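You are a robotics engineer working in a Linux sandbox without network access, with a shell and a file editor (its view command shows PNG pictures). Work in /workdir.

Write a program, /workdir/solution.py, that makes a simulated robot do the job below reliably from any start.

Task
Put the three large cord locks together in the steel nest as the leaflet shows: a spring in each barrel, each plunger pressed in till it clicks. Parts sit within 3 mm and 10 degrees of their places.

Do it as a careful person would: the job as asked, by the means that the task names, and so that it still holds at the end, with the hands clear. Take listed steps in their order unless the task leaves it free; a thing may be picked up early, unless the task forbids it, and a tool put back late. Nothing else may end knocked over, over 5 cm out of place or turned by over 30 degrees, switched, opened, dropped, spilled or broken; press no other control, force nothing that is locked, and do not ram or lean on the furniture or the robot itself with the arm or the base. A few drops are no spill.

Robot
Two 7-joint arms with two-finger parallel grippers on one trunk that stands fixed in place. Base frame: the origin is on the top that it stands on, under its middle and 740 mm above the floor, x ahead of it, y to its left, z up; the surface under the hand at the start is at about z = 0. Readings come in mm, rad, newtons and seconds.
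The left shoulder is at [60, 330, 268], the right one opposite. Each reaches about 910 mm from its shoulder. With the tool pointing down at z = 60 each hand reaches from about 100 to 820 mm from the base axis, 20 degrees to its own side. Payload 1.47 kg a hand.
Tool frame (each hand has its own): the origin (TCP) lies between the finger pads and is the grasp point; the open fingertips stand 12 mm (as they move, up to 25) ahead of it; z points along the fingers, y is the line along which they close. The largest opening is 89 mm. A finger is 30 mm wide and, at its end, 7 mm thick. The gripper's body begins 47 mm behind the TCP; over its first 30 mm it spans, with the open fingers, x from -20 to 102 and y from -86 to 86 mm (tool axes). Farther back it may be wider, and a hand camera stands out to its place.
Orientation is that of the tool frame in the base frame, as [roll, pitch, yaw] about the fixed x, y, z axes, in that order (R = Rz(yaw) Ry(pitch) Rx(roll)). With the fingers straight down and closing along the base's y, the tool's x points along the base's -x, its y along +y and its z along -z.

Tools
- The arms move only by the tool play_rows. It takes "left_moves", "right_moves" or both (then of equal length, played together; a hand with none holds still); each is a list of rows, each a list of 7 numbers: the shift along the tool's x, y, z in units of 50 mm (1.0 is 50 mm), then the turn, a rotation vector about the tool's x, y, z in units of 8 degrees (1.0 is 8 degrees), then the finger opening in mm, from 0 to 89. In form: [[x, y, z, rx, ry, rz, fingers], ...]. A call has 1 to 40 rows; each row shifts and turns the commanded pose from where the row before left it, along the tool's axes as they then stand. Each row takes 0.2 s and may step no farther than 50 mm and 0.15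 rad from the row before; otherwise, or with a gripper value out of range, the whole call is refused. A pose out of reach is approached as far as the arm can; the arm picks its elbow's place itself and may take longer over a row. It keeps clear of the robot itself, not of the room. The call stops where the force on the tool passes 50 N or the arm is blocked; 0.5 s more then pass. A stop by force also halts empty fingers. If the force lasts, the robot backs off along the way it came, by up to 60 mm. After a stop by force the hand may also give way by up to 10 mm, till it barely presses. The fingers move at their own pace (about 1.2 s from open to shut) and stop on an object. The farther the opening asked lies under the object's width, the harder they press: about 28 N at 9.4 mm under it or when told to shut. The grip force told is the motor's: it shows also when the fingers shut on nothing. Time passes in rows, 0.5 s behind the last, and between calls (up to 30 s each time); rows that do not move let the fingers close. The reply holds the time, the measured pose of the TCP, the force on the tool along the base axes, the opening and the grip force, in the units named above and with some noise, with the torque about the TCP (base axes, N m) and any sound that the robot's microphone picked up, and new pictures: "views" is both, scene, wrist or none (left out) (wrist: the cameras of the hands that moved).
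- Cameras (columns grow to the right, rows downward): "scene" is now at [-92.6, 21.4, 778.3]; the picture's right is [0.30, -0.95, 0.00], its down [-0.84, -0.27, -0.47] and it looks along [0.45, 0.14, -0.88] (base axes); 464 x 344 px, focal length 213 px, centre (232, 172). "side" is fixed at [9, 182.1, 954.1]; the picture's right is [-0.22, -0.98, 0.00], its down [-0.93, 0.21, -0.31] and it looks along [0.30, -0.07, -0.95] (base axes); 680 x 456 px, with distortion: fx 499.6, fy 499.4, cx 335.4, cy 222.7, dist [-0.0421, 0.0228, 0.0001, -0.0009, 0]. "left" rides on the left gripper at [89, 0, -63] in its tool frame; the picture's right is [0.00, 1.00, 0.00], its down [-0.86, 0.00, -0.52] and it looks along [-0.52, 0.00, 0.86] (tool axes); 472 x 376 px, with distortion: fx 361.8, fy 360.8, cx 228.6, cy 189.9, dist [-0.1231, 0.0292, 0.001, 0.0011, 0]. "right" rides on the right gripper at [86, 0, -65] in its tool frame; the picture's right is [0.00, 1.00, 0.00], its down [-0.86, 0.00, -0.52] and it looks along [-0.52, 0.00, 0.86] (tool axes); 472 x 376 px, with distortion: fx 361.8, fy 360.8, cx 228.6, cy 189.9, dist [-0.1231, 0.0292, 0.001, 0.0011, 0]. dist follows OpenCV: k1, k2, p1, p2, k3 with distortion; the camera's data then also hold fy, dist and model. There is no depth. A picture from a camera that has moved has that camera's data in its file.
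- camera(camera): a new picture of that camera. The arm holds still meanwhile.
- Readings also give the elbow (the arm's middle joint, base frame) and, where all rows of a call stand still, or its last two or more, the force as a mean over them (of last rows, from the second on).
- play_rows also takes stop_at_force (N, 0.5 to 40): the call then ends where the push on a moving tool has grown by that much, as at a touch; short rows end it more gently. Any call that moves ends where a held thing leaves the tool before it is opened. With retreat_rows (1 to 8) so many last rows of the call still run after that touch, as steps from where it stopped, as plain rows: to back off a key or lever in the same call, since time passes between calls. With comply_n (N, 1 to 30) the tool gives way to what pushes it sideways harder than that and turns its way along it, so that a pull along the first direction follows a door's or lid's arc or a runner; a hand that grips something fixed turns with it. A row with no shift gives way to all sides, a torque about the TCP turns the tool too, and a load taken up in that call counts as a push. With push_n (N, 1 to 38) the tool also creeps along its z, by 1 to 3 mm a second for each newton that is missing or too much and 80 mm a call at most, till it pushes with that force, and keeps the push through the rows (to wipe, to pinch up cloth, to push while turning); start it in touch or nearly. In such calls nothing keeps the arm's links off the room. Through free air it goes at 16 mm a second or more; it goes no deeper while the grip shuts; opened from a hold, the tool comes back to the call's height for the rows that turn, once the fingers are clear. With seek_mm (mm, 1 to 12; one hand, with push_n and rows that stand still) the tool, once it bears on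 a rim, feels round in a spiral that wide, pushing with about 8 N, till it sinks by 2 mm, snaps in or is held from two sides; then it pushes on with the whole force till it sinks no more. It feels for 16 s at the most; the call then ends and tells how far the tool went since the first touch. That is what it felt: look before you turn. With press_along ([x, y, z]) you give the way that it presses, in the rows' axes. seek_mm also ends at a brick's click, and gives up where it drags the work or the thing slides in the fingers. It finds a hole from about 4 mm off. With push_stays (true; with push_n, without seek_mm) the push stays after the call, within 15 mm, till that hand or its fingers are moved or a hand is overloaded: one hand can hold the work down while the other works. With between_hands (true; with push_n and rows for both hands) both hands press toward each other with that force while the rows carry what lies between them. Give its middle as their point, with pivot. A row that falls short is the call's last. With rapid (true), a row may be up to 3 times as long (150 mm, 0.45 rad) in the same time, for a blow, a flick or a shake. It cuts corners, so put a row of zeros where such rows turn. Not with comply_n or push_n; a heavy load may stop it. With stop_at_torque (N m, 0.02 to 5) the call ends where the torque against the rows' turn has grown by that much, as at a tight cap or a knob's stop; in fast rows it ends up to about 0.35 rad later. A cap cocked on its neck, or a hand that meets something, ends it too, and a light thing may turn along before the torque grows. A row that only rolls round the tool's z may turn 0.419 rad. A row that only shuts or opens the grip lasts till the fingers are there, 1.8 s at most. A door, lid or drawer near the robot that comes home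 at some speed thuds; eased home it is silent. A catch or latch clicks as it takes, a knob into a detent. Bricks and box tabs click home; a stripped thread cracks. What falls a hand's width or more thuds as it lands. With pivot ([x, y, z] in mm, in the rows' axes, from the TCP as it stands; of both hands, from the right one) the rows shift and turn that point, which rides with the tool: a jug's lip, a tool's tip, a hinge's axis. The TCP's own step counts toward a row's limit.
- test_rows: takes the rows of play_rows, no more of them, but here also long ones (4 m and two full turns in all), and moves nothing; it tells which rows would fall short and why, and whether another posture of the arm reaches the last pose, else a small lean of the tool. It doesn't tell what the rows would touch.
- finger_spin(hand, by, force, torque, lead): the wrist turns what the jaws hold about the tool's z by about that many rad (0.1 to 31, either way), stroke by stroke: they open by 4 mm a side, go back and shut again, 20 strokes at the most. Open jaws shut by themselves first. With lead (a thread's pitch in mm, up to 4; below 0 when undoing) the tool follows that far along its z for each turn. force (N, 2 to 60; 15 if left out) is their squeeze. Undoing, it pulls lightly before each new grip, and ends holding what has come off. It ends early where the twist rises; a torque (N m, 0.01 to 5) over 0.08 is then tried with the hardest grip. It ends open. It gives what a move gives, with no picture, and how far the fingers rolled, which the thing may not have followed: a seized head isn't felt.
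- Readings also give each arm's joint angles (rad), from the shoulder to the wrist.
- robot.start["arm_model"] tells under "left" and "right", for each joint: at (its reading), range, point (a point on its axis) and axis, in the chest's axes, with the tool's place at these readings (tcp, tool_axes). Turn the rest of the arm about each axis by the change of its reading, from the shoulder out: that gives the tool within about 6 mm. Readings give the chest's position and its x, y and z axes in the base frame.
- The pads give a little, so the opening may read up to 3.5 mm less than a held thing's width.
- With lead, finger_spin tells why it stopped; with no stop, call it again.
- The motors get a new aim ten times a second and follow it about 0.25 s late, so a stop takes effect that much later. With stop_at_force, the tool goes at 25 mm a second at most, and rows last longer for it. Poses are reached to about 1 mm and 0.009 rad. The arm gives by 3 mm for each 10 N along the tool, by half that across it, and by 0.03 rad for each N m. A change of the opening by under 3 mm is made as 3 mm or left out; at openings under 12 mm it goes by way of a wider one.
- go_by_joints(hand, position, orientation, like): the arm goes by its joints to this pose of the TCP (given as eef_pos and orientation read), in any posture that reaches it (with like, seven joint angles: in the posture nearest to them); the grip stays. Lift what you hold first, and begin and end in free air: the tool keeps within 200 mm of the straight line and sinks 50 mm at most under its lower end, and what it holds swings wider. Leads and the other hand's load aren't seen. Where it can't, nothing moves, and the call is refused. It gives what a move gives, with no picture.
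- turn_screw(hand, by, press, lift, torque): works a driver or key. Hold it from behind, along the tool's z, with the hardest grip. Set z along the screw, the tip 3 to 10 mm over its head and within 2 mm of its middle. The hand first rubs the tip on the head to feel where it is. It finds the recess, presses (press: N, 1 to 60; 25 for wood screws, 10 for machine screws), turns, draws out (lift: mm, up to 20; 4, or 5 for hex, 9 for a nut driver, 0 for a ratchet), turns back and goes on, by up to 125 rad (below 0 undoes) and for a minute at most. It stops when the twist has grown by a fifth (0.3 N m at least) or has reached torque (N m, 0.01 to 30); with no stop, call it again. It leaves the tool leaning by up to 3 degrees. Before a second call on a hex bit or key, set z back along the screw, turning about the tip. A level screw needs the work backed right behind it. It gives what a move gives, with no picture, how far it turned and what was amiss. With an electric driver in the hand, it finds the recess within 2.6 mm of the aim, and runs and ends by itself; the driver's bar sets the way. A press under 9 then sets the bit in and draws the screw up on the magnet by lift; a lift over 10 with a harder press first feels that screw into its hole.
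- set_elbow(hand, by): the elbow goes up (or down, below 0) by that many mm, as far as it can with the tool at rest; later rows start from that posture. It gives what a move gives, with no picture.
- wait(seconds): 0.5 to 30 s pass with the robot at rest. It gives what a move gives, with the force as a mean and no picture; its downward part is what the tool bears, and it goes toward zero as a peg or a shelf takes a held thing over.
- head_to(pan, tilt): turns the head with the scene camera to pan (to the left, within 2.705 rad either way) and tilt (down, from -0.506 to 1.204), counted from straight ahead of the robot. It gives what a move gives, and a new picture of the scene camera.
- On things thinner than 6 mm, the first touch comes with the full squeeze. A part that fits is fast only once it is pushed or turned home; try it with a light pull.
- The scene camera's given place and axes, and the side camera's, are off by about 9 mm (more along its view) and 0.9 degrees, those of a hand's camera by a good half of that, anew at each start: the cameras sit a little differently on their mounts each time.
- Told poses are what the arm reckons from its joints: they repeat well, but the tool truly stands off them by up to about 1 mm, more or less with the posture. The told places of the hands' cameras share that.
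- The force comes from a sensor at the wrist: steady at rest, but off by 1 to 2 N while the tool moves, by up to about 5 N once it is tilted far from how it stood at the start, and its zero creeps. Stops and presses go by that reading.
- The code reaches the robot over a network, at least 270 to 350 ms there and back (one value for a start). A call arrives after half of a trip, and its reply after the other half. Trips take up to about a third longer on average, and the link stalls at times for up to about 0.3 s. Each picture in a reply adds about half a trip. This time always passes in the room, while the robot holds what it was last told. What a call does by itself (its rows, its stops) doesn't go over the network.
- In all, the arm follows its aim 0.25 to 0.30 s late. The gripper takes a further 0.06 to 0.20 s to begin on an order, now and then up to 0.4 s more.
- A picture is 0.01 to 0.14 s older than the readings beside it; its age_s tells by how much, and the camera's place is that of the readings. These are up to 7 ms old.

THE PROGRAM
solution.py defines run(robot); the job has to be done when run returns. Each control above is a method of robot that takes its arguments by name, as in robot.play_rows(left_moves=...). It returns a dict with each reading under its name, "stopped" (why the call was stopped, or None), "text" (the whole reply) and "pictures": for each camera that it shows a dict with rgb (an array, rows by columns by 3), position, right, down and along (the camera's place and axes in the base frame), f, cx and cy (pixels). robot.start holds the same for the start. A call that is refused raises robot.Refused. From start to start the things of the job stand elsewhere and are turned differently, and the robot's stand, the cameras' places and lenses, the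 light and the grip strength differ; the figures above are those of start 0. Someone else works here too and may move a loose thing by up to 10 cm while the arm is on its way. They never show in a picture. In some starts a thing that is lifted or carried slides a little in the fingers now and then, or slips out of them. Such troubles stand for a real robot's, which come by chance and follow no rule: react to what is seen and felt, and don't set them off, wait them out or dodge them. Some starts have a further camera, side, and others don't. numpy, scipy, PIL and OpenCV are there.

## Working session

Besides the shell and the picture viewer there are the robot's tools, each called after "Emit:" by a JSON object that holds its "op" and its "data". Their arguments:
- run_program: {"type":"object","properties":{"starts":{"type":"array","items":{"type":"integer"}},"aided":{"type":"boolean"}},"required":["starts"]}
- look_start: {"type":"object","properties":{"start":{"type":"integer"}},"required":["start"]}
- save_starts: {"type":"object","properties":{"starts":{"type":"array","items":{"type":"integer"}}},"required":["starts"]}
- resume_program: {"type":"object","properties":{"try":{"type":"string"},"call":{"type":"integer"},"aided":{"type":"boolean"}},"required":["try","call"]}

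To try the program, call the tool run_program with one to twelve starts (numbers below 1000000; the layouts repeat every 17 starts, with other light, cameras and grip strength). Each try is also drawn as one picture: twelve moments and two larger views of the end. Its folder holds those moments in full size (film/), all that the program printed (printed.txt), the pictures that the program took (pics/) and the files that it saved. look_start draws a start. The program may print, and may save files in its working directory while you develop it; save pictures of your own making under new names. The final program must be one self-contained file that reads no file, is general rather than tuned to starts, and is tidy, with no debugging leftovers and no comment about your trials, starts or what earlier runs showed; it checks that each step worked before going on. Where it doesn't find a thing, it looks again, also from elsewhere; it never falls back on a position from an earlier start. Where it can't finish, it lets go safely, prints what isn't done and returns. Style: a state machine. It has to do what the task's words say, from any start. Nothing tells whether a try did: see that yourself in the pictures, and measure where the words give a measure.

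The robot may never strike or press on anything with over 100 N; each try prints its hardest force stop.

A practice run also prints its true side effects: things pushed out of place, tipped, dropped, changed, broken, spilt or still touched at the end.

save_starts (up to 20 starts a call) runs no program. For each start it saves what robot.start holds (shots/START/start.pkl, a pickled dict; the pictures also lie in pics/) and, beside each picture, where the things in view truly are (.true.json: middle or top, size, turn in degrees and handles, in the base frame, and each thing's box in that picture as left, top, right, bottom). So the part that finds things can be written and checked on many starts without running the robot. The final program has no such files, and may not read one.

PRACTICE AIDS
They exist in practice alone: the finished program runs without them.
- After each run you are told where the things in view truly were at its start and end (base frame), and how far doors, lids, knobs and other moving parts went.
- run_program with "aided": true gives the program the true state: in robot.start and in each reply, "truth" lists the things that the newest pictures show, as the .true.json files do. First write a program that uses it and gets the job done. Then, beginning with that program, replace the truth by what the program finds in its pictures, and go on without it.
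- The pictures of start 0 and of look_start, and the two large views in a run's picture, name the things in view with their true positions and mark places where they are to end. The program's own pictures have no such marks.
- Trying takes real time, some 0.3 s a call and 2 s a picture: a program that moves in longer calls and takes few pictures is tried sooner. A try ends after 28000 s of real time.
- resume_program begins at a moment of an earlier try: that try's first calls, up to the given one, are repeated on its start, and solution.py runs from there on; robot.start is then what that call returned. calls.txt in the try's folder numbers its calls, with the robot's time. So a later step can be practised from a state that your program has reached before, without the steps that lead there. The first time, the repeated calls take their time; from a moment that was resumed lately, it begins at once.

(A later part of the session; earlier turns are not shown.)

Emit:
{"op": "run_program", "data": {"starts": [204,205,206,207,208,209,210,211,212,213,214,215]}}

```text
start 204: the program ran to its end; ended at 432 s after 238 calls; force stops 0; side effects: none; picture: runs/039_start204/film.png
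truly, at the start (base frame, mm): large lock barrel middle [296.0, 327.0, 18.0], turned 49.0 degrees; large lock spring middle [434.0, 88.0, 7.0], turned 46.0 degrees; large lock barrel middle [451.0, 184.0, 18.0], turned -175.0 degrees; large lock spring middle [247.0, -108.0, 7.0], turned 153.0 degrees; large lock barrel middle [299.0, 83.0, 18.0], turned 155.0 degrees; large lock plunger middle [232.0, 188.0, 6.0], turned 7.0 degrees; large lock plunger middle [442.0, 247.0, 6.0], turned -54.0 degrees; large lock plunger middle [220.0, -154.0, 6.0], turned 104.0 degrees; leaflet middle [609.0, 96.0, 133.0], turned -85.0 degrees; plunger rack middle [368.0, -65.0, 9.0], turned -90.0 degrees; barrel rack middle [368.0, 315.0, 9.0], turned -90.0 degrees
truly, at the end (base frame, mm): large lock barrel middle [358.0, 83.0, 24.0], turned -90.0 degrees; large lock spring middle [359.0, 167.0, 17.0], turned -37.0 degrees; large lock barrel middle [358.0, 125.0, 24.0], turned 90.0 degrees; large lock spring middle [358.0, 84.0, 17.0], turned 58.0 degrees; large lock barrel middle [358.0, 167.0, 24.0], turned -90.0 degrees; large lock spring middle [358.0, 125.0, 17.0], turned 31.0 degrees; large lock plunger middle [358.0, 167.0, 40.0], turned 89.0 degrees; large lock plunger middle [358.0, 83.0, 40.0], turned -89.0 degrees; large lock plunger middle [358.0, 125.0, 40.0], turned 90.0 degrees; plunger rack middle [368.0, -65.0, 9.0], turned -90.0 degrees
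All three cord locks are together.

start 205: the program ran to its end; ended at 661 s after 367 calls; force stops 0; side effects: none; picture: runs/039_start205/film.png
truly, at the start (base frame, mm): large lock barrel middle [210.0, 85.0, 18.0], turned -123.0 degrees; large lock spring middle [309.0, -486.0, 7.0], turned -2.0 degrees; large lock barrel middle [159.0, -127.0, 18.0], turned -19.0 degrees; large lock barrel middle [120.0, 51.0, 18.0], turned 155.0 degrees; large lock spring middle [346.0, -380.0, 7.0], turned 33.0 degrees; large lock plunger middle [334.0, 31.0, 6.0], turned 153.0 degrees; large lock plunger middle [346.0, -219.0, 6.0], turned -141.0 degrees; large lock plunger middle [216.0, -55.0, 6.0], turned -106.0 degrees; leaflet middle [496.0, -208.0, 133.0], turned -89.0 degrees; plunger rack middle [268.0, -365.0, 9.0], turned -90.0 degrees; barrel rack middle [268.0, 15.0, 9.0], turned -90.0 degrees
truly, at the end (base frame, mm): large lock barrel middle [258.0, -217.0, 24.0], turned -90.0 degrees; large lock spring middle [258.0, -175.0, 17.0], turned -2.0 degrees; large lock barrel middle [258.0, -133.0, 24.0], turned 90.0 degrees; large lock spring middle [258.0, -217.0, 17.0], turned 88.0 degrees; large lock barrel middle [258.0, -175.0, 24.0], turned 89.0 degrees; large lock plunger middle [258.0, -133.0, 40.0], turned -92.0 degrees; large lock plunger middle [258.0, -175.0, 40.0], turned -92.0 degrees; large lock plunger middle [258.0, -217.0, 40.0], turned -88.0 degrees
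Setback in take: the fingers did not close on the spring (upright) at (346, -380)
All three cord locks are together.

start 206: the program ran to its end; ended at 428 s after 229 calls; force stops 0; side effects: none; picture: runs/039_start206/film.png
truly, at the start (base frame, mm): large lock barrel middle [304.0, -249.0, 18.0], turned 25.0 degrees; large lock spring middle [518.0, -169.0, 7.0], turned 115.0 degrees; large lock barrel middle [360.0, -91.0, 18.0], turned -13.0 degrees; large lock spring middle [460.0, -356.0, 7.0], turned -64.0 degrees; large lock barrel middle [194.0, -78.0, 18.0], turned 25.0 degrees; large lock spring middle [404.0, -119.0, 7.0], turned -66.0 degrees; large lock plunger middle [374.0, -286.0, 6.0], turned -110.0 degrees; large lock plunger middle [607.0, -268.0, 6.0], turned -163.0 degrees; large lock plunger middle [273.0, -120.0, 6.0], turned 59.0 degrees; leaflet middle [566.0, -9.0, 133.0], turned -42.0 degrees; plunger rack middle [518.0, -281.0, 9.0], turned -45.0 degrees; barrel rack middle [250.0, -12.0, 9.0], turned -45.0 degrees
truly, at the end (base frame, mm): large lock barrel middle [377.0, -153.0, 24.0], turned 134.0 degrees; large lock spring middle [377.0, -154.0, 17.0], turned 65.0 degrees; large lock barrel middle [347.0, -124.0, 24.0], turned -45.0 degrees; large lock barrel middle [407.0, -183.0, 24.0], turned 135.0 degrees; large lock spring middle [347.0, -124.0, 17.0], turned -10.0 degrees; large lock plunger middle [377.0, -153.0, 40.0], turned -47.0 degrees; large lock plunger middle [347.0, -124.0, 40.0], turned -45.0 degrees; large lock plunger middle [407.0, -183.0, 40.0], turned -44.0 degrees
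All three cord locks are together.

start 207: the program ran to its end; ended at 439 s after 242 calls; force stops 0; side effects: none; picture: runs/039_start207/film.png
truly, at the start (base frame, mm): large lock barrel middle [261.0, -151.0, 18.0], turned -155.0 degrees; large lock spring middle [481.0, -383.0, 7.0], turned 108.0 degrees; large lock barrel middle [379.0, -41.0, 18.0], turned -158.0 degrees; large lock spring middle [502.0, -151.0, 7.0], turned 25.0 degrees; large lock barrel middle [454.0, -145.0, 18.0], turned 154.0 degrees; large lock spring middle [654.0, -272.0, 7.0], turned 32.0 degrees; large lock plunger middle [378.0, -346.0, 6.0], turned -147.0 degrees; large lock plunger middle [387.0, -264.0, 6.0], turned -152.0 degrees; large lock plunger middle [326.0, -156.0, 6.0], turned -33.0 degrees; leaflet middle [569.0, 26.0, 133.0], turned -44.0 degrees; barrel rack middle [250.0, -12.0, 9.0], turned -45.0 degrees; plunger rack middle [518.0, -281.0, 9.0], turned -45.0 degrees
truly, at the end (base frame, mm): large lock barrel middle [377.0, -153.0, 24.0], turned -46.0 degrees; large lock spring middle [378.0, -154.0, 17.0], turned -108.0 degrees; large lock barrel middle [407.0, -183.0, 24.0], turned -45.0 degrees; large lock spring middle [347.0, -123.0, 17.0], turned -13.0 degrees; large lock barrel middle [347.0, -124.0, 24.0], turned 135.0 degrees; large lock spring middle [406.0, -183.0, 17.0], turned -16.0 degrees; large lock plunger middle [377.0, -153.0, 40.0], turned -46.0 degrees; large lock plunger middle [347.0, -124.0, 40.0], turned -45.0 degrees; large lock plunger middle [407.0, -183.0, 40.0], turned -45.0 degrees
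Setback in take: the barrel has slipped out
All three cord locks are together.

start 208: the program ran to its end; ended at 567 s after 314 calls; force stops 0; side effects: none; picture: runs/039_start208/film.png
truly, at the start (base frame, mm): large lock barrel middle [356.0, -184.0, 18.0], turned -87.0 degrees; large lock barrel middle [181.0, 124.0, 18.0], turned -179.0 degrees; large lock barrel middle [163.0, -186.0, 18.0], turned -164.0 degrees; large lock spring middle [308.0, -251.0, 7.0], turned -126.0 degrees; large lock plunger middle [208.0, -10.0, 6.0], turned -180.0 degrees; large lock plunger middle [201.0, -160.0, 6.0], turned 171.0 degrees; large lock plunger middle [191.0, -271.0, 6.0], turned -113.0 degrees; leaflet middle [494.0, -207.0, 133.0], turned -94.0 degrees; barrel rack middle [268.0, 15.0, 9.0], turned -90.0 degrees; plunger rack middle [268.0, -365.0, 9.0], turned -90.0 degrees
truly, at the end (base frame, mm): large lock barrel middle [258.0, -175.0, 24.0], turned -89.0 degrees; large lock barrel middle [258.0, -217.0, 24.0], turned -90.0 degrees; large lock barrel middle [258.0, -133.0, 24.0], turned -90.0 degrees; large lock plunger middle [258.0, -133.0, 40.0], turned -89.0 degrees; large lock plunger middle [258.0, -175.0, 40.0], turned -88.0 degrees; large lock plunger middle [258.0, -217.0, 40.0], turned -91.0 degrees
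Setback in carry: the spring has slipped out
Setback in approach: no free way for the right arm
Setback in take: no free way for the right arm
Setback in approach: no free way for the right arm
Setback in approach: no free way for the right arm
Setback in approach: no free way for the right arm
Setback in approach: no free way for the right arm
Setback in approach: no free way for the right arm
Setback in approach: no free way for the right arm
Setback in approach: no free way for the right arm
Setback in approach: no free way for the right arm
Setback in approach: no free way for the right arm
Setback in approach: no free way for the right arm
Setback in approach: the right hand did not arrive: it fell short
Setback in carry: no free way for the right arm
Setback in carry: no free way for the right arm
All three cord locks are together.

start 209: the program ran to its end; ended at 495 s after 276 calls; force stops 0; side effects: none; picture: runs/039_start209/film.png
truly, at the start (base frame, mm): large lock barrel middle [252.0, 440.0, 18.0], turned -104.0 degrees; large lock barrel middle [194.0, 271.0, 18.0], turned 84.0 degrees; large lock barrel middle [447.0, 341.0, 18.0], turned -33.0 degrees; large lock plunger middle [300.0, 125.0, 6.0], turned -26.0 degrees; large lock plunger middle [194.0, 83.0, 6.0], turned -59.0 degrees; large lock plunger middle [166.0, -40.0, 6.0], turned 170.0 degrees; leaflet middle [506.0, 95.0, 133.0], turned -92.0 degrees; plunger rack middle [268.0, -65.0, 9.0], turned -90.0 degrees; barrel rack middle [268.0, 315.0, 9.0], turned -90.0 degrees
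truly, at the end (base frame, mm): large lock barrel middle [258.0, 83.0, 24.0], turned 90.0 degrees; large lock barrel middle [258.0, 167.0, 24.0], turned 91.0 degrees; large lock barrel middle [258.0, 125.0, 24.0], turned -90.0 degrees; large lock plunger middle [258.0, 167.0, 40.0], turned -88.0 degrees; large lock plunger middle [258.0, 83.0, 40.0], turned 91.0 degrees; large lock plunger middle [258.0, 125.0, 40.0], turned -91.0 degrees
Setback in take: the fingers did not close on the plunger (flat) at (194, 83)
All three cord locks are together.

start 210: the program ran to its end; ended at 438 s after 236 calls; force stops 0; side effects: none; picture: runs/039_start210/film.png
truly, at the start (base frame, mm): large lock barrel middle [385.0, -102.0, 18.0], turned 85.0 degrees; large lock spring middle [261.0, -107.0, 7.0], turned 69.0 degrees; large lock barrel middle [317.0, -168.0, 18.0], turned 157.0 degrees; large lock spring middle [568.0, -319.0, 7.0], turned 102.0 degrees; large lock barrel middle [413.0, -355.0, 18.0], turned -27.0 degrees; large lock spring middle [397.0, -66.0, 7.0], turned 150.0 degrees; large lock plunger middle [299.0, -231.0, 6.0], turned -126.0 degrees; large lock plunger middle [468.0, -97.0, 6.0], turned -51.0 degrees; large lock plunger middle [355.0, -23.0, 6.0], turned 20.0 degrees; leaflet middle [587.0, 0.0, 133.0], turned -41.0 degrees; barrel rack middle [250.0, -12.0, 9.0], turned -45.0 degrees; plunger rack middle [568.0, -256.0, 9.0], turned -26.0 degrees
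truly, at the end (base frame, mm): large lock barrel middle [347.0, -124.0, 24.0], turned 135.0 degrees; large lock spring middle [377.0, -153.0, 17.0], turned 14.0 degrees; large lock barrel middle [377.0, -153.0, 24.0], turned 135.0 degrees; large lock spring middle [406.0, -183.0, 17.0], turned -166.0 degrees; large lock barrel middle [407.0, -183.0, 24.0], turned -45.0 degrees; large lock spring middle [348.0, -123.0, 17.0], turned 99.0 degrees; large lock plunger middle [407.0, -183.0, 40.0], turned -45.0 degrees; large lock plunger middle [377.0, -153.0, 40.0], turned -46.0 degrees; large lock plunger middle [347.0, -124.0, 40.0], turned -45.0 degrees
All three cord locks are together.

start 211: the program ran to its end; ended at 445 s after 240 calls; force stops 0; side effects: none; picture: runs/039_start211/film.png
truly, at the start (base frame, mm): large lock barrel middle [470.0, 303.0, 18.0], turned 24.0 degrees; large lock barrel middle [320.0, 236.0, 18.0], turned 10.0 degrees; large lock spring middle [447.0, -59.0, 7.0], turned -125.0 degrees; large lock barrel middle [221.0, 221.0, 18.0], turned -55.0 degrees; large lock spring middle [429.0, -84.0, 7.0], turned -33.0 degrees; large lock plunger middle [449.0, 187.0, 6.0], turned 66.0 degrees; large lock plunger middle [245.0, 163.0, 6.0], turned -48.0 degrees; large lock plunger middle [465.0, -180.0, 6.0], turned -154.0 degrees; barrel rack middle [368.0, 315.0, 9.0], turned -90.0 degrees; plunger rack middle [368.0, -65.0, 9.0], turned -90.0 degrees; leaflet middle [627.0, 178.0, 133.0], turned -90.0 degrees
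truly, at the end (base frame, mm): large lock barrel middle [358.0, 125.0, 24.0], turned 90.0 degrees; large lock barrel middle [358.0, 83.0, 24.0], turned -90.0 degrees; large lock barrel middle [358.0, 167.0, 24.0], turned -90.0 degrees; large lock plunger middle [358.0, 83.0, 40.0], turned -89.0 degrees; large lock plunger middle [358.0, 125.0, 40.0], turned -90.0 degrees; large lock plunger middle [358.0, 167.0, 40.0], turned -93.0 degrees; plunger rack middle [368.0, -65.0, 9.0], turned -90.0 degrees
Setback in take: the fingers did not close on the spring (upright) at (429, -84)
All three cord locks are together.

start 212: the program ran to its end; ended at 444 s after 233 calls; force stops 0; side effects: none; picture: runs/039_start212/film.png
truly, at the start (base frame, mm): large lock barrel middle [143.0, -30.0, 18.0], turned -177.0 degrees; large lock barrel middle [302.0, -169.0, 18.0], turned -62.0 degrees; large lock barrel middle [277.0, -219.0, 18.0], turned 35.0 degrees; large lock spring middle [436.0, -141.0, 7.0], turned 144.0 degrees; large lock plunger middle [466.0, -113.0, 6.0], turned -105.0 degrees; large lock plunger middle [357.0, -275.0, 6.0], turned -28.0 degrees; large lock plunger middle [327.0, -238.0, 6.0], turned 155.0 degrees; leaflet middle [566.0, 29.0, 133.0], turned -44.0 degrees; plunger rack middle [518.0, -281.0, 9.0], turned -45.0 degrees; barrel rack middle [250.0, -12.0, 9.0], turned -45.0 degrees
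truly, at the end (base frame, mm): large lock barrel middle [407.0, -183.0, 24.0], turned 135.0 degrees; large lock spring middle [377.0, -153.0, 17.0], turned 59.0 degrees; large lock barrel middle [347.0, -124.0, 24.0], turned -45.0 degrees; large lock barrel middle [377.0, -153.0, 24.0], turned 135.0 degrees; large lock plunger middle [347.0, -124.0, 40.0], turned -46.0 degrees; large lock plunger middle [377.0, -153.0, 40.0], turned -41.0 degrees; large lock plunger middle [407.0, -183.0, 40.0], turned -42.0 degrees
Setback in approach: the plunger (flat) at (439, -87) is not seen there any more
All three cord locks are together.

start 213: the program ran to its end; ended at 370 s after 206 calls; force stops 0; side effects: none; picture: runs/039_start213/film.png
truly, at the start (base frame, mm): large lock barrel middle [430.0, 170.0, 18.0], turned -93.0 degrees; large lock spring middle [409.0, -199.0, 7.0], turned 6.0 degrees; large lock barrel middle [429.0, 37.0, 18.0], turned -125.0 degrees; large lock barrel middle [426.0, 416.0, 18.0], turned -166.0 degrees; large lock spring middle [423.0, 4.0, 7.0], turned -170.0 degrees; large lock plunger middle [361.0, -214.0, 6.0], turned -119.0 degrees; large lock plunger middle [442.0, -129.0, 6.0], turned -80.0 degrees; large lock plunger middle [471.0, -81.0, 6.0], turned 158.0 degrees; plunger rack middle [368.0, -65.0, 9.0], turned -90.0 degrees; leaflet middle [602.0, 212.0, 133.0], turned -88.0 degrees; barrel rack middle [368.0, 315.0, 9.0], turned -90.0 degrees
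truly, at the end (base frame, mm): large lock barrel middle [358.0, 167.0, 24.0], turned -90.0 degrees; large lock barrel middle [358.0, 125.0, 24.0], turned -90.0 degrees; large lock barrel middle [358.0, 83.0, 24.0], turned 90.0 degrees; large lock plunger middle [358.0, 125.0, 40.0], turned -90.0 degrees; large lock plunger middle [358.0, 83.0, 40.0], turned -90.0 degrees; large lock plunger middle [358.0, 167.0, 40.0], turned -91.0 degrees; plunger rack middle [368.0, -65.0, 9.0], turned -90.0 degrees
All three cord locks are together.

start 214: the program ran to its end; ended at 467 s after 242 calls; force stops 0; side effects: none; picture: runs/039_start214/film.png
truly, at the start (base frame, mm): large lock barrel middle [409.0, -67.0, 18.0], turned -3.0 degrees; large lock spring middle [643.0, -331.0, 7.0], turned 154.0 degrees; large lock barrel middle [315.0, -248.0, 18.0], turned 66.0 degrees; large lock spring middle [443.0, -218.0, 7.0], turned 120.0 degrees; large lock barrel middle [108.0, 26.0, 18.0], turned 76.0 degrees; large lock spring middle [574.0, -242.0, 7.0], turned 136.0 degrees; large lock plunger middle [500.0, -146.0, 6.0], turned 0.0 degrees; large lock plunger middle [282.0, -93.0, 6.0], turned 92.0 degrees; large lock plunger middle [434.0, -377.0, 6.0], turned 52.0 degrees; leaflet middle [597.0, 9.0, 133.0], turned -46.0 degrees; plunger rack middle [518.0, -281.0, 9.0], turned -45.0 degrees; barrel rack middle [250.0, -12.0, 9.0], turned -45.0 degrees
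truly, at the end (base frame, mm): large lock barrel middle [348.0, -124.0, 24.0], turned 135.0 degrees; large lock barrel middle [377.0, -153.0, 24.0], turned 135.0 degrees; large lock spring middle [407.0, -183.0, 17.0], turned 115.0 degrees; large lock barrel middle [407.0, -183.0, 24.0], turned 135.0 degrees; large lock plunger middle [348.0, -124.0, 40.0], turned -45.0 degrees; large lock plunger middle [407.0, -183.0, 40.0], turned -44.0 degrees; large lock plunger middle [377.0, -153.0, 40.0], turned -45.0 degrees
All three cord locks are together.

start 215: the program ran to its end; ended at 430 s after 230 calls; force stops 0; side effects: none; picture: runs/039_start215/film.png
truly, at the start (base frame, mm): large lock barrel middle [275.0, 230.0, 18.0], turned 153.0 degrees; large lock spring middle [319.0, 307.0, 7.0], turned -107.0 degrees; large lock barrel middle [320.0, 347.0, 18.0], turned 5.0 degrees; large lock spring middle [458.0, -18.0, 7.0], turned -79.0 degrees; large lock barrel middle [440.0, 98.0, 18.0], turned 88.0 degrees; large lock spring middle [449.0, -183.0, 7.0], turned 119.0 degrees; large lock plunger middle [479.0, -78.0, 6.0], turned -10.0 degrees; large lock plunger middle [434.0, -217.0, 6.0], turned -93.0 degrees; large lock plunger middle [178.0, -20.0, 6.0], turned -157.0 degrees; barrel rack middle [368.0, 315.0, 9.0], turned -90.0 degrees; leaflet middle [618.0, 95.0, 133.0], turned -92.0 degrees; plunger rack middle [368.0, -65.0, 9.0], turned -90.0 degrees
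truly, at the end (base frame, mm): large lock barrel middle [358.0, 125.0, 24.0], turned 90.0 degrees; large lock spring middle [358.0, 125.0, 17.0], turned 156.0 degrees; large lock barrel middle [358.0, 83.0, 24.0], turned -90.0 degrees; large lock spring middle [358.0, 167.0, 17.0], turned -30.0 degrees; large lock barrel middle [358.0, 167.0, 24.0], turned 90.0 degrees; large lock spring middle [358.0, 83.0, 17.0], turned -89.0 degrees; large lock plunger middle [358.0, 167.0, 40.0], turned 90.0 degrees; large lock plunger middle [358.0, 125.0, 40.0], turned -90.0 degrees; large lock plunger middle [358.0, 83.0, 40.0], turned -92.0 degrees
Setback in take: the fingers did not close on the spring (upright) at (449, -183)
All three cord locks are together.
```

```bash
cd /workdir && ls runs | tail -20 && md5sum solution.py && wc -l solution.py && python3 lint.py 120 && ls runs/039_start208
```

```text
038_start106
038_start107
038_start108
038_start109
038_start112
038_start114
038_start116
038_start118
039_start204
039_start205
039_start206
039_start207
039_start208
039_start209
039_start210
039_start211
039_start212
039_start213
039_start214
039_start215
6f00ecf4d39b786bd44bc5cde07784e5  solution.py
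2426 solution.py
unused local no_bias _grasp
unused local no_bias _hand
unused def __str__
unused local change_of_hands _grasp
undefined set() 2427 lines
calls.txt
film
film.png
pics
printed.txt
solution.py
```

View /workdir/runs/039_start208/film.png

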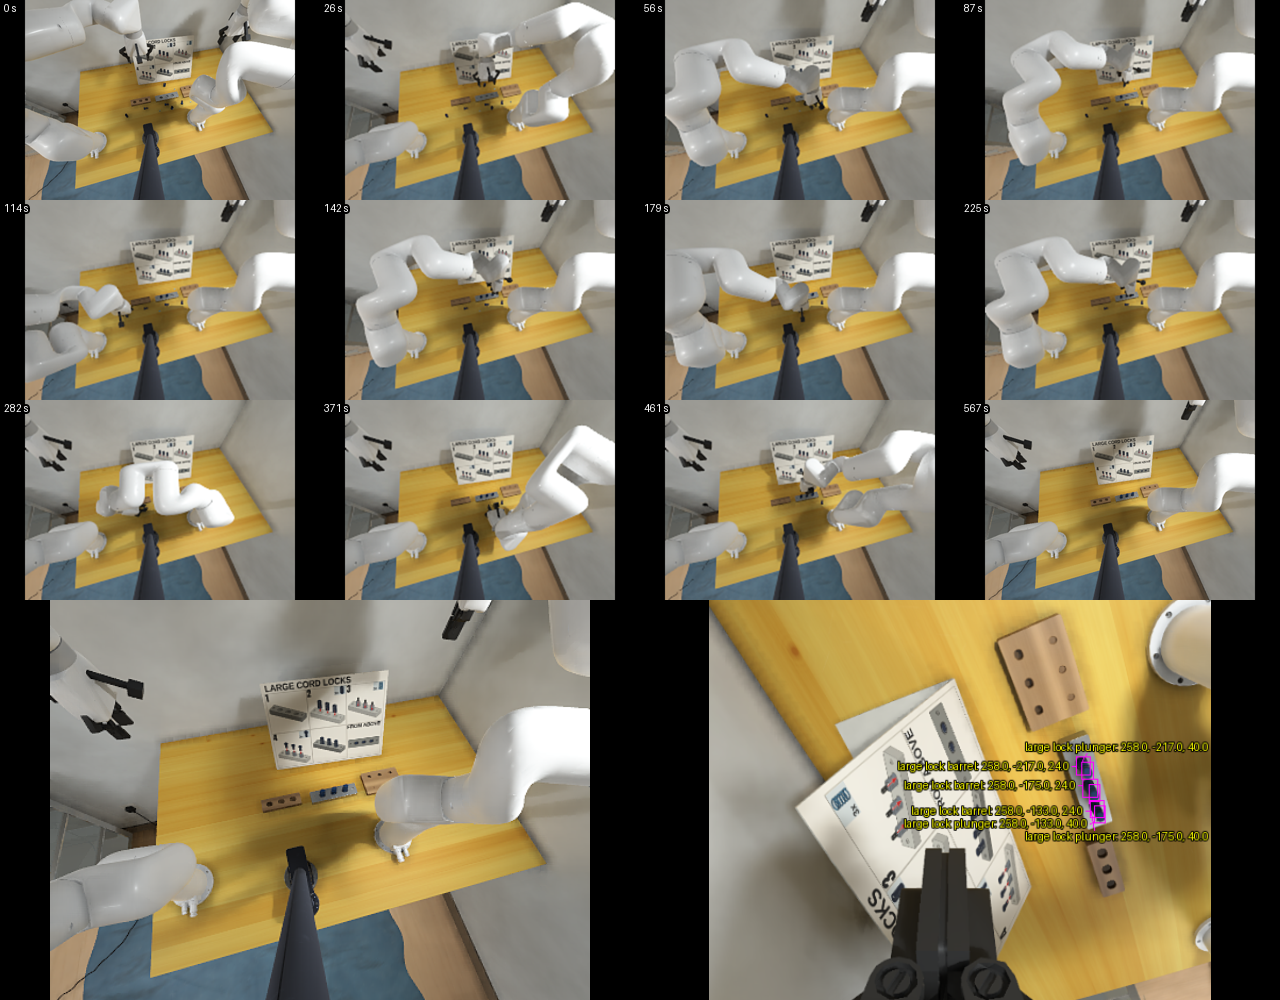

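```bash
cd /workdir && cat runs/039_start208/printed.txt; wc -l runs/039_start208/calls.txt; diff runs/039_start208/solution.py solution.py && echo same
```

```text
Setback in carry: the spring has slipped out
Setback in approach: no free way for the right arm
Setback in take: no free way for the right arm
Setback in approach: no free way for the right arm
Setback in approach: no free way for the right arm
Setback in approach: no free way for the right arm
Setback in approach: no free way for the right arm
Setback in approach: no free way for the right arm
Setback in approach: no free way for the right arm
Setback in approach: no free way for the right arm
Setback in approach: no free way for the right arm
Setback in approach: no free way for the right arm
Setback in approach: no free way for the right arm
Setback in approach: the right hand did not arrive: it fell short
Setback in carry: no free way for the right arm
Setback in carry: no free way for the right arm
All three cord locks are together.
299 runs/039_start208/calls.txt
same
```

```bash
cd /workdir && cp solution.py bak/solution_run039.py && cp -r src bak/src_run039 && ls src && wc -l src/* && cat src/60_hand.py
```

```text
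00_head.py
10_geom.py
20_arm.py
25_shapes.py
30_view.py
40_find.py
50_bench.py
60_hand.py
65_measure.py
70_plan.py
75_tip.py
80_job.py
dev.py
e1.py
e2.py
e3.py
h0.py
h1.py
h2.py
h3.py
h4.py
h5.py
h6.py
h7.py
h8.py
xarm.py
xbase.py
xvis.py
    23 src/00_head.py
   111 src/10_geom.py
   161 src/20_arm.py
   141 src/25_shapes.py
   215 src/30_view.py
   205 src/40_find.py
   180 src/50_bench.py
   300 src/60_hand.py
   107 src/65_measure.py
   314 src/70_plan.py
    65 src/75_tip.py
   617 src/80_job.py
   113 src/dev.py
    24 src/e1.py
    38 src/e2.py
    48 src/e3.py
     8 src/h0.py
    20 src/h1.py
    21 src/h2.py
     8 src/h3.py
    31 src/h4.py
    51 src/h5.py
   112 src/h6.py
    13 src/h7.py
     9 src/h8.py
    63 src/xarm.py
    44 src/xbase.py
   108 src/xvis.py
  3150 total
# ---------------------------------------------------------------- moving a hand

LINK_MARGIN, PALM_MARGIN, TRAVEL_MARGIN = 14.0, 4.0, 10.0
ARM_MARGIN = np.array([0, 0, 0, 8])    # added to the other arm's spheres
TRAVEL_FLOOR = Box(np.eye(4), centred(4000), centred(4000), (-500, 38), 0)
BALL = 1.1 * unit(np.array([p for p in itertools.product((-1, 0, 1), repeat=3) if any(p)], float))


def tool_spheres(opening, load=None):
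    """Spheres round the gripper, and round the part that it holds, in the tool frame."""
    spheres = [PALM_SPHERES + [0, 0, 0, PALM_MARGIN], finger_spheres(round(opening, 1))]
    if load:
        along = np.outer([0.2, 0.5, 0.8], UP) * load.shape.height
        spheres.append(np.c_[apply(load.in_tool, along), np.full(3, load.shape.length / 2 + 1)])
    return np.vstack(spheres)


def raised(pose, height):
    return shift(z=height) @ pose


@dataclass
class Load:
    shape: Shape
    in_tool: np.ndarray
    width: float


class Hand:
    """One arm with its gripper and camera. `readings` is shared by both hands and always holds the newest."""

    def __init__(self, robot, side, readings):
        self.robot, self.side, self.readings = robot, side, readings
        self.arm = Arm(robot.start, side)
        self.aim, self.grip, self.load = self.pose, FULL_OPENING, None
        self.mount = inv(self.pose) @ View(robot.start["pictures"][side]).told
        self.correction = np.eye(4)
        self.other = self.rest_posture = None
        self.idle_force, self.clicks = np.zeros(3), 0
        self.balked = np.zeros((0, 7))    # postures at or before which the arm was stopped
        self.foot = Box(shift(*self.arm.shoulder[:2]), (0, 0), (0, 0), (0, 215), 70)

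    @property
    def pose(self):
        turn = Rotation.from_euler("xyz", self.readings[self.side + "_orientation"]).as_matrix()
        return frame(turn, self.readings[self.side + "_eef_pos"])

    @property
    def q(self):
        return np.array(self.readings[self.side + "_joint angles"])

    @property
    def opening(self):
        return float(np.clip(self.readings[self.side + "_gripper_width"], 0, FULL_OPENING))

    @property
    def force(self):
        return np.array(self.readings[self.side + "_force"])

    @property
    def spheres(self):
        return tool_spheres(self.opening, self.load)

    def body(self, q):
        """Spheres round the whole arm in a posture, in the base frame."""
        fingers = [(0, y * (self.opening / 2 + 12), z, 30) for y in (-1, 1) for z in (0, -45)]
        return np.column_stack(self.arm.spheres(q, np.vstack([PALM_SPHERES, fingers])))

    # ---- commands

    def call(self, control, **arguments):
        try:
            reply = getattr(self.robot, control)(**arguments)
        except self.robot.Refused as refusal:
            raise Setback(f"{control} was refused: {refusal}") from refusal
        self.readings.update(reply)
        self.clicks += any(word in str(reply.get("heard")) for word in ("snap", "click"))
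        return reply

    def glide(self, goal, step=35.0, **options):
        """Move the tool along a straight line, `step` mm a row; gives the reply."""
        start = self.aim
        distance, angle = gap_between(start, goal)
        count = max(1, math.ceil(max(distance / step, angle / 0.12)))
        poses = [between(start, goal, k / count) for k in range(count + 1)]
        moves = [inv(a) @ b for a, b in zip(poses, poses[1:])]
        rows = [np.r_[move[:3, 3] / 50, to_rotvec(move[:3, :3]) / rad(8), self.grip].tolist() for move in moves]
        for first in range(0, count, 40):
            reply = self.call("play_rows", **{self.side + "_moves": rows[first:first + 40]}, **options)
            self.aim = poses[min(first + 40, count)]
            if reply["stopped"]:
                share = (self.pose - start)[:3, 3] @ (goal - start)[:3, 3] / max(distance, 1e-3) ** 2
                self.aim = between(start, goal, np.clip(share, 0, 1))
                if gap_between(self.pose, self.aim)[0] > 3:
                    self.aim = self.pose
                break
        return reply

    def move(self, goal, step=35.0):
        """A glide through free air, which has to arrive."""
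        reply = self.glide(goal, step)
        self.check_arrival(goal, reply["stopped"])

    def feel(self, goal, force, step):
        """Glide until the tool meets something; tells whether it did."""
        stopped = self.glide(goal, step, stop_at_force=force)["stopped"]
        if not stopped and self.load:
            self.check_load()
        return bool(stopped)

    def ease_down(self, goal, beyond):
        """Lower the load to a pose or `beyond` it, following a chamfer that it meets; gives how far short it ends."""
        short = math.inf
        for _ in range(5):
            blocked = self.feel(raised(goal, -beyond), 3, 1.2)
            self.check_load()
            before, short = short, self.pose[2, 3] - goal[2, 3]
            print("insert", blocked, (self.pose - goal)[:3, 3], self.force)  # DEBUG
            if not blocked or not 1.2 < short < before - 0.3:
                break
            stop = self.aim
            self.glide(raised(stop, -3))
            aside = shift(*np.clip(0.4 * (self.force - self.idle_force)[:2], -1, 1))
            print("   leaned", (self.pose - goal)[:3, 3], self.force - self.idle_force)  # DEBUG
            goal = aside @ goal
            self.glide(aside @ raised(stop, self.pose[2, 3] - stop[2, 3] + 0.5))
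        return short

    def lean(self, depth, spot):
        """Bear down by so much more, steering against the arm's sideways give; gives the reply."""
        aside = 0.5 * (spot - self.pose[:2, 3]) + 0.12 * (self.force - self.idle_force)[:2]
        return self.glide(shift(*np.clip(aside, -1, 1), -depth) @ self.aim)

    def check_arrival(self, goal, stopped):
        distance, angle = gap_between(self.pose, goal)
        if stopped or distance > 4 or angle > 0.05:
            self.call("wait", seconds=0.5)
            self.aim = self.pose
            self.check_load()
            raise Setback(f"the {self.side} hand did not arrive: {stopped or 'it fell short'}")

    def has_lost_load(self):
        return self.load is not None and self.opening < self.load.width - 4.5

    def check_load(self):
        if self.has_lost_load():
            raise Setback(f"the {self.load.shape.name} has slipped out")

    def set_fingers(self, opening):
        if opening != self.grip:
            self.grip = float(opening)
            self.glide(self.aim)

    def swing(self, q):
        """Go to a posture by the joints; tells whether the robot agreed to."""
        goal = self.arm.pose(q)
        try:
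            reply = self.call("go_by_joints", hand=self.side, position=goal[:3, 3].tolist(), like=q.tolist(),
                              orientation=Rotation.from_matrix(goal[:3, :3]).as_euler("xyz").tolist())
        except Setback:
            return False
        if reply["stopped"] and not self.has_lost_load():
            self.balked = np.vstack([self.balked, self.q, q])
        self.aim = goal
        self.check_arrival(goal, reply["stopped"])
        return True

    def look(self):
        view = View(self.call("camera", camera=self.side)["pictures"][self.side], self)
        arms = np.vstack([self.other.body(self.other.q), self.body(self.q)[:13]])
        view.robot_solids = [s[:3] + s[3] * BALL for s in arms] + [box.corners for box in TRUNK]
        view.robot_solids += [solid + [*hand.arm.shoulder[:2], 0] for hand in (self, self.other) for solid in ARM_FOOT]
        if self.load:
            view.load_solids = self.load.shape.at(view.tool @ self.load.in_tool)
        return view

    # ---- planning

    def obstacles_now(self, boxes):
        return Obstacles([*boxes, self.other.foot], self.other.body(self.other.q) + ARM_MARGIN)

    def obstacles(self, boxes):
        """What is in this arm's way once the other one has gone to rest."""
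        return Obstacles([*boxes, self.other.foot], self.other.body(self.other.rest_posture) + ARM_MARGIN)

    def room_to_balked(self, q):
        """A made-up gap that keeps plans away from the postures where the arm has met something."""
        return 100 * (np.abs(q[..., None, :] - self.balked).max(-1).min(-1, initial=9) - 0.2)

    def link_room(self, q, obstacles):
        """The room that postures leave round the arm's links, and between the gripper and its own arm."""
        centres, radii = self.arm.spheres(q, np.vstack([PALM_SPHERES, (0, 0, -10, 45)]))
        links = len(LINK_SPHERES)
        room = obstacles.room(centres[..., 2:links, :], radii[2:links] + LINK_MARGIN)
        to_self = norm(centres[..., links:, None, :] - centres[..., None, :15, :]) - radii[links:, None] - radii[:15]
        to_foot = Obstacles([self.foot]).room(centres[..., 13:, :], radii[13:])
        return np.min([room, to_foot, to_self.min((-1, -2)) - 8, self.room_to_balked(q)], 0)

    def gripper_room(self, q, obstacles):
        """The room that postures leave round the gripper and its load."""
        centres, radii = self.arm.spheres(q, self.spheres)
        return obstacles.room(centres[:, len(LINK_SPHERES):], radii[len(LINK_SPHERES):])

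    def posture_for(self, poses, obstacles):
        """The best posture at the first pose from which the arm can glide through the others, and its cost."""
        q, swivel = self.arm.postures(poses[0])
        cost = self.arm.awkwardness(q, swivel) + 0.15 * np.abs(q - self.q).max(1, initial=0)
        order = np.argsort(cost)[:120]
        q, cost = q[order], cost[order]
        room = self.link_room(q, obstacles) if len(q) else cost
        cost = np.where(room > 0, cost + 0.02 * np.maximum(25 - room, 0), np.inf)
        for _ in range(3):
            if not np.isfinite(cost).any():
                break
            best = cost.argmin()
            if self.can_glide(q[best], poses[1:], obstacles):
                return q[best], cost[best]
            cost[np.abs(q - q[best]).max(1) < 0.25] = np.inf
        return None, np.inf

    def can_glide(self, q, poses, obstacles):
        for pose in poses:
            path = self.arm.follow(q, pose)
            if path is None or abs(path[-1, 6]) > 2.85 or path[:, 5].min() < 0.1:
                return False
            if self.link_room(path, obstacles).min() < 0:
                return False
            q = path[-1]
        return True

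    def can_swing(self, a, b, obstacles, for_tool):
        """Whether the straight line between two postures is free; ends that lie near things may be left and met."""
        span = np.abs(b - a).max()
        share = np.linspace(0, 1, 3 + int(span / 0.04))
        path = a + share[:, None] * (b - a)
        for room, margin in ((self.gripper_room(path, for_tool), TRAVEL_MARGIN), (self.link_room(path, obstacles), 0)):
            ease = np.minimum(room[0] + 25 * span * share, room[-1] + 25 * span * (1 - share))
            if (room < np.minimum(margin, ease - 2)).any():
                return False
        return True

    def swing_in_parts(self, goal, depth=0):
        """Swing along the straight line in joints, in pieces so short that the tool's way bends little.

        A piece that the robot refuses is halved as well, and glided once it is short.
        """
        start = self.q
        places = self.arm.links(start + np.linspace(0, 1, 11)[:, None] * (goal - start))[1][:, 6]
        bend = norm(places - np.linspace(places[0], places[-1], 11)).max()
        sag = min(places[0, 2], places[-1, 2]) - places[:, 2].min()
        if bend < 110 and sag < 25 and self.swing(goal):
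            return
        if depth < 5 and np.abs(goal - start).max() > 0.4:
            self.swing_in_parts((start + goal) / 2, depth + 1)
            self.swing_in_parts(goal, depth + 1)
        else:
            self.move(self.arm.pose(goal))

    def route(self, goal, boxes):
        """The postures to swing to on a free way to a goal, or None."""
        start = self.q
        if np.abs(goal - start).max() < 0.02:
            return []
        obstacles, for_tool = self.obstacles_now(boxes), self.obstacles_now([*boxes, TRAVEL_FLOOR])
        chance, middle = np.random.default_rng(0), (start + goal) / 2
        back = np.eye(7)[1] * -self.arm.sign[1]
        routes = [[], *([middle + lift * back] for lift in (0.12, 0.25, 0.45)),
                  *([start + lift * back, goal + lift * back] for lift in (0.15, 0.3, 0.5, 0.7))]
        for spread in np.linspace(0.1, 0.8, 150):
            stray = chance.normal(0, spread, 7) * [1, 0.5, 0.6, 0.7, 0.6, 0.7, 0.5] + 0.5 * spread * back
            routes += [[middle + stray], [start + stray, goal + stray]]
        for route in routes:
            if route:
                postures = np.array(route)
                room = np.r_[self.gripper_room(postures, for_tool) - TRAVEL_MARGIN, self.link_room(postures, obstacles)]
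                if room.min() < 0 or self.arm.room_to_limits(postures).min() < 0.15:
                    continue
            stops = [start, *route, goal]
            if all(self.can_swing(a, b, obstacles, for_tool) for a, b in zip(stops, stops[1:])):
                return stops[1:]
        return None

    def travel(self, goal, boxes):
        stops = self.route(goal, boxes)
        if stops is None:
            raise Setback(f"no free way for the {self.side} arm")
        for stop in stops:
            self.swing_in_parts(stop)

    def viewing_pose(self, point, distance, yaw, tilt):
        """The tool's pose with the camera aimed at a point, `tilt` away from straight down."""
        axis = self.mount[:3, 2]
        turn = tool_turn(yaw, math.atan2(-axis[0], axis[2]) - tilt)
        return frame(turn, point - turn @ (self.mount[:3, 3] + distance * axis))


def tool_room(pose, spheres, obstacles):
    return obstacles.room(apply(pose, spheres[:, :3]), spheres[:, 3])
```

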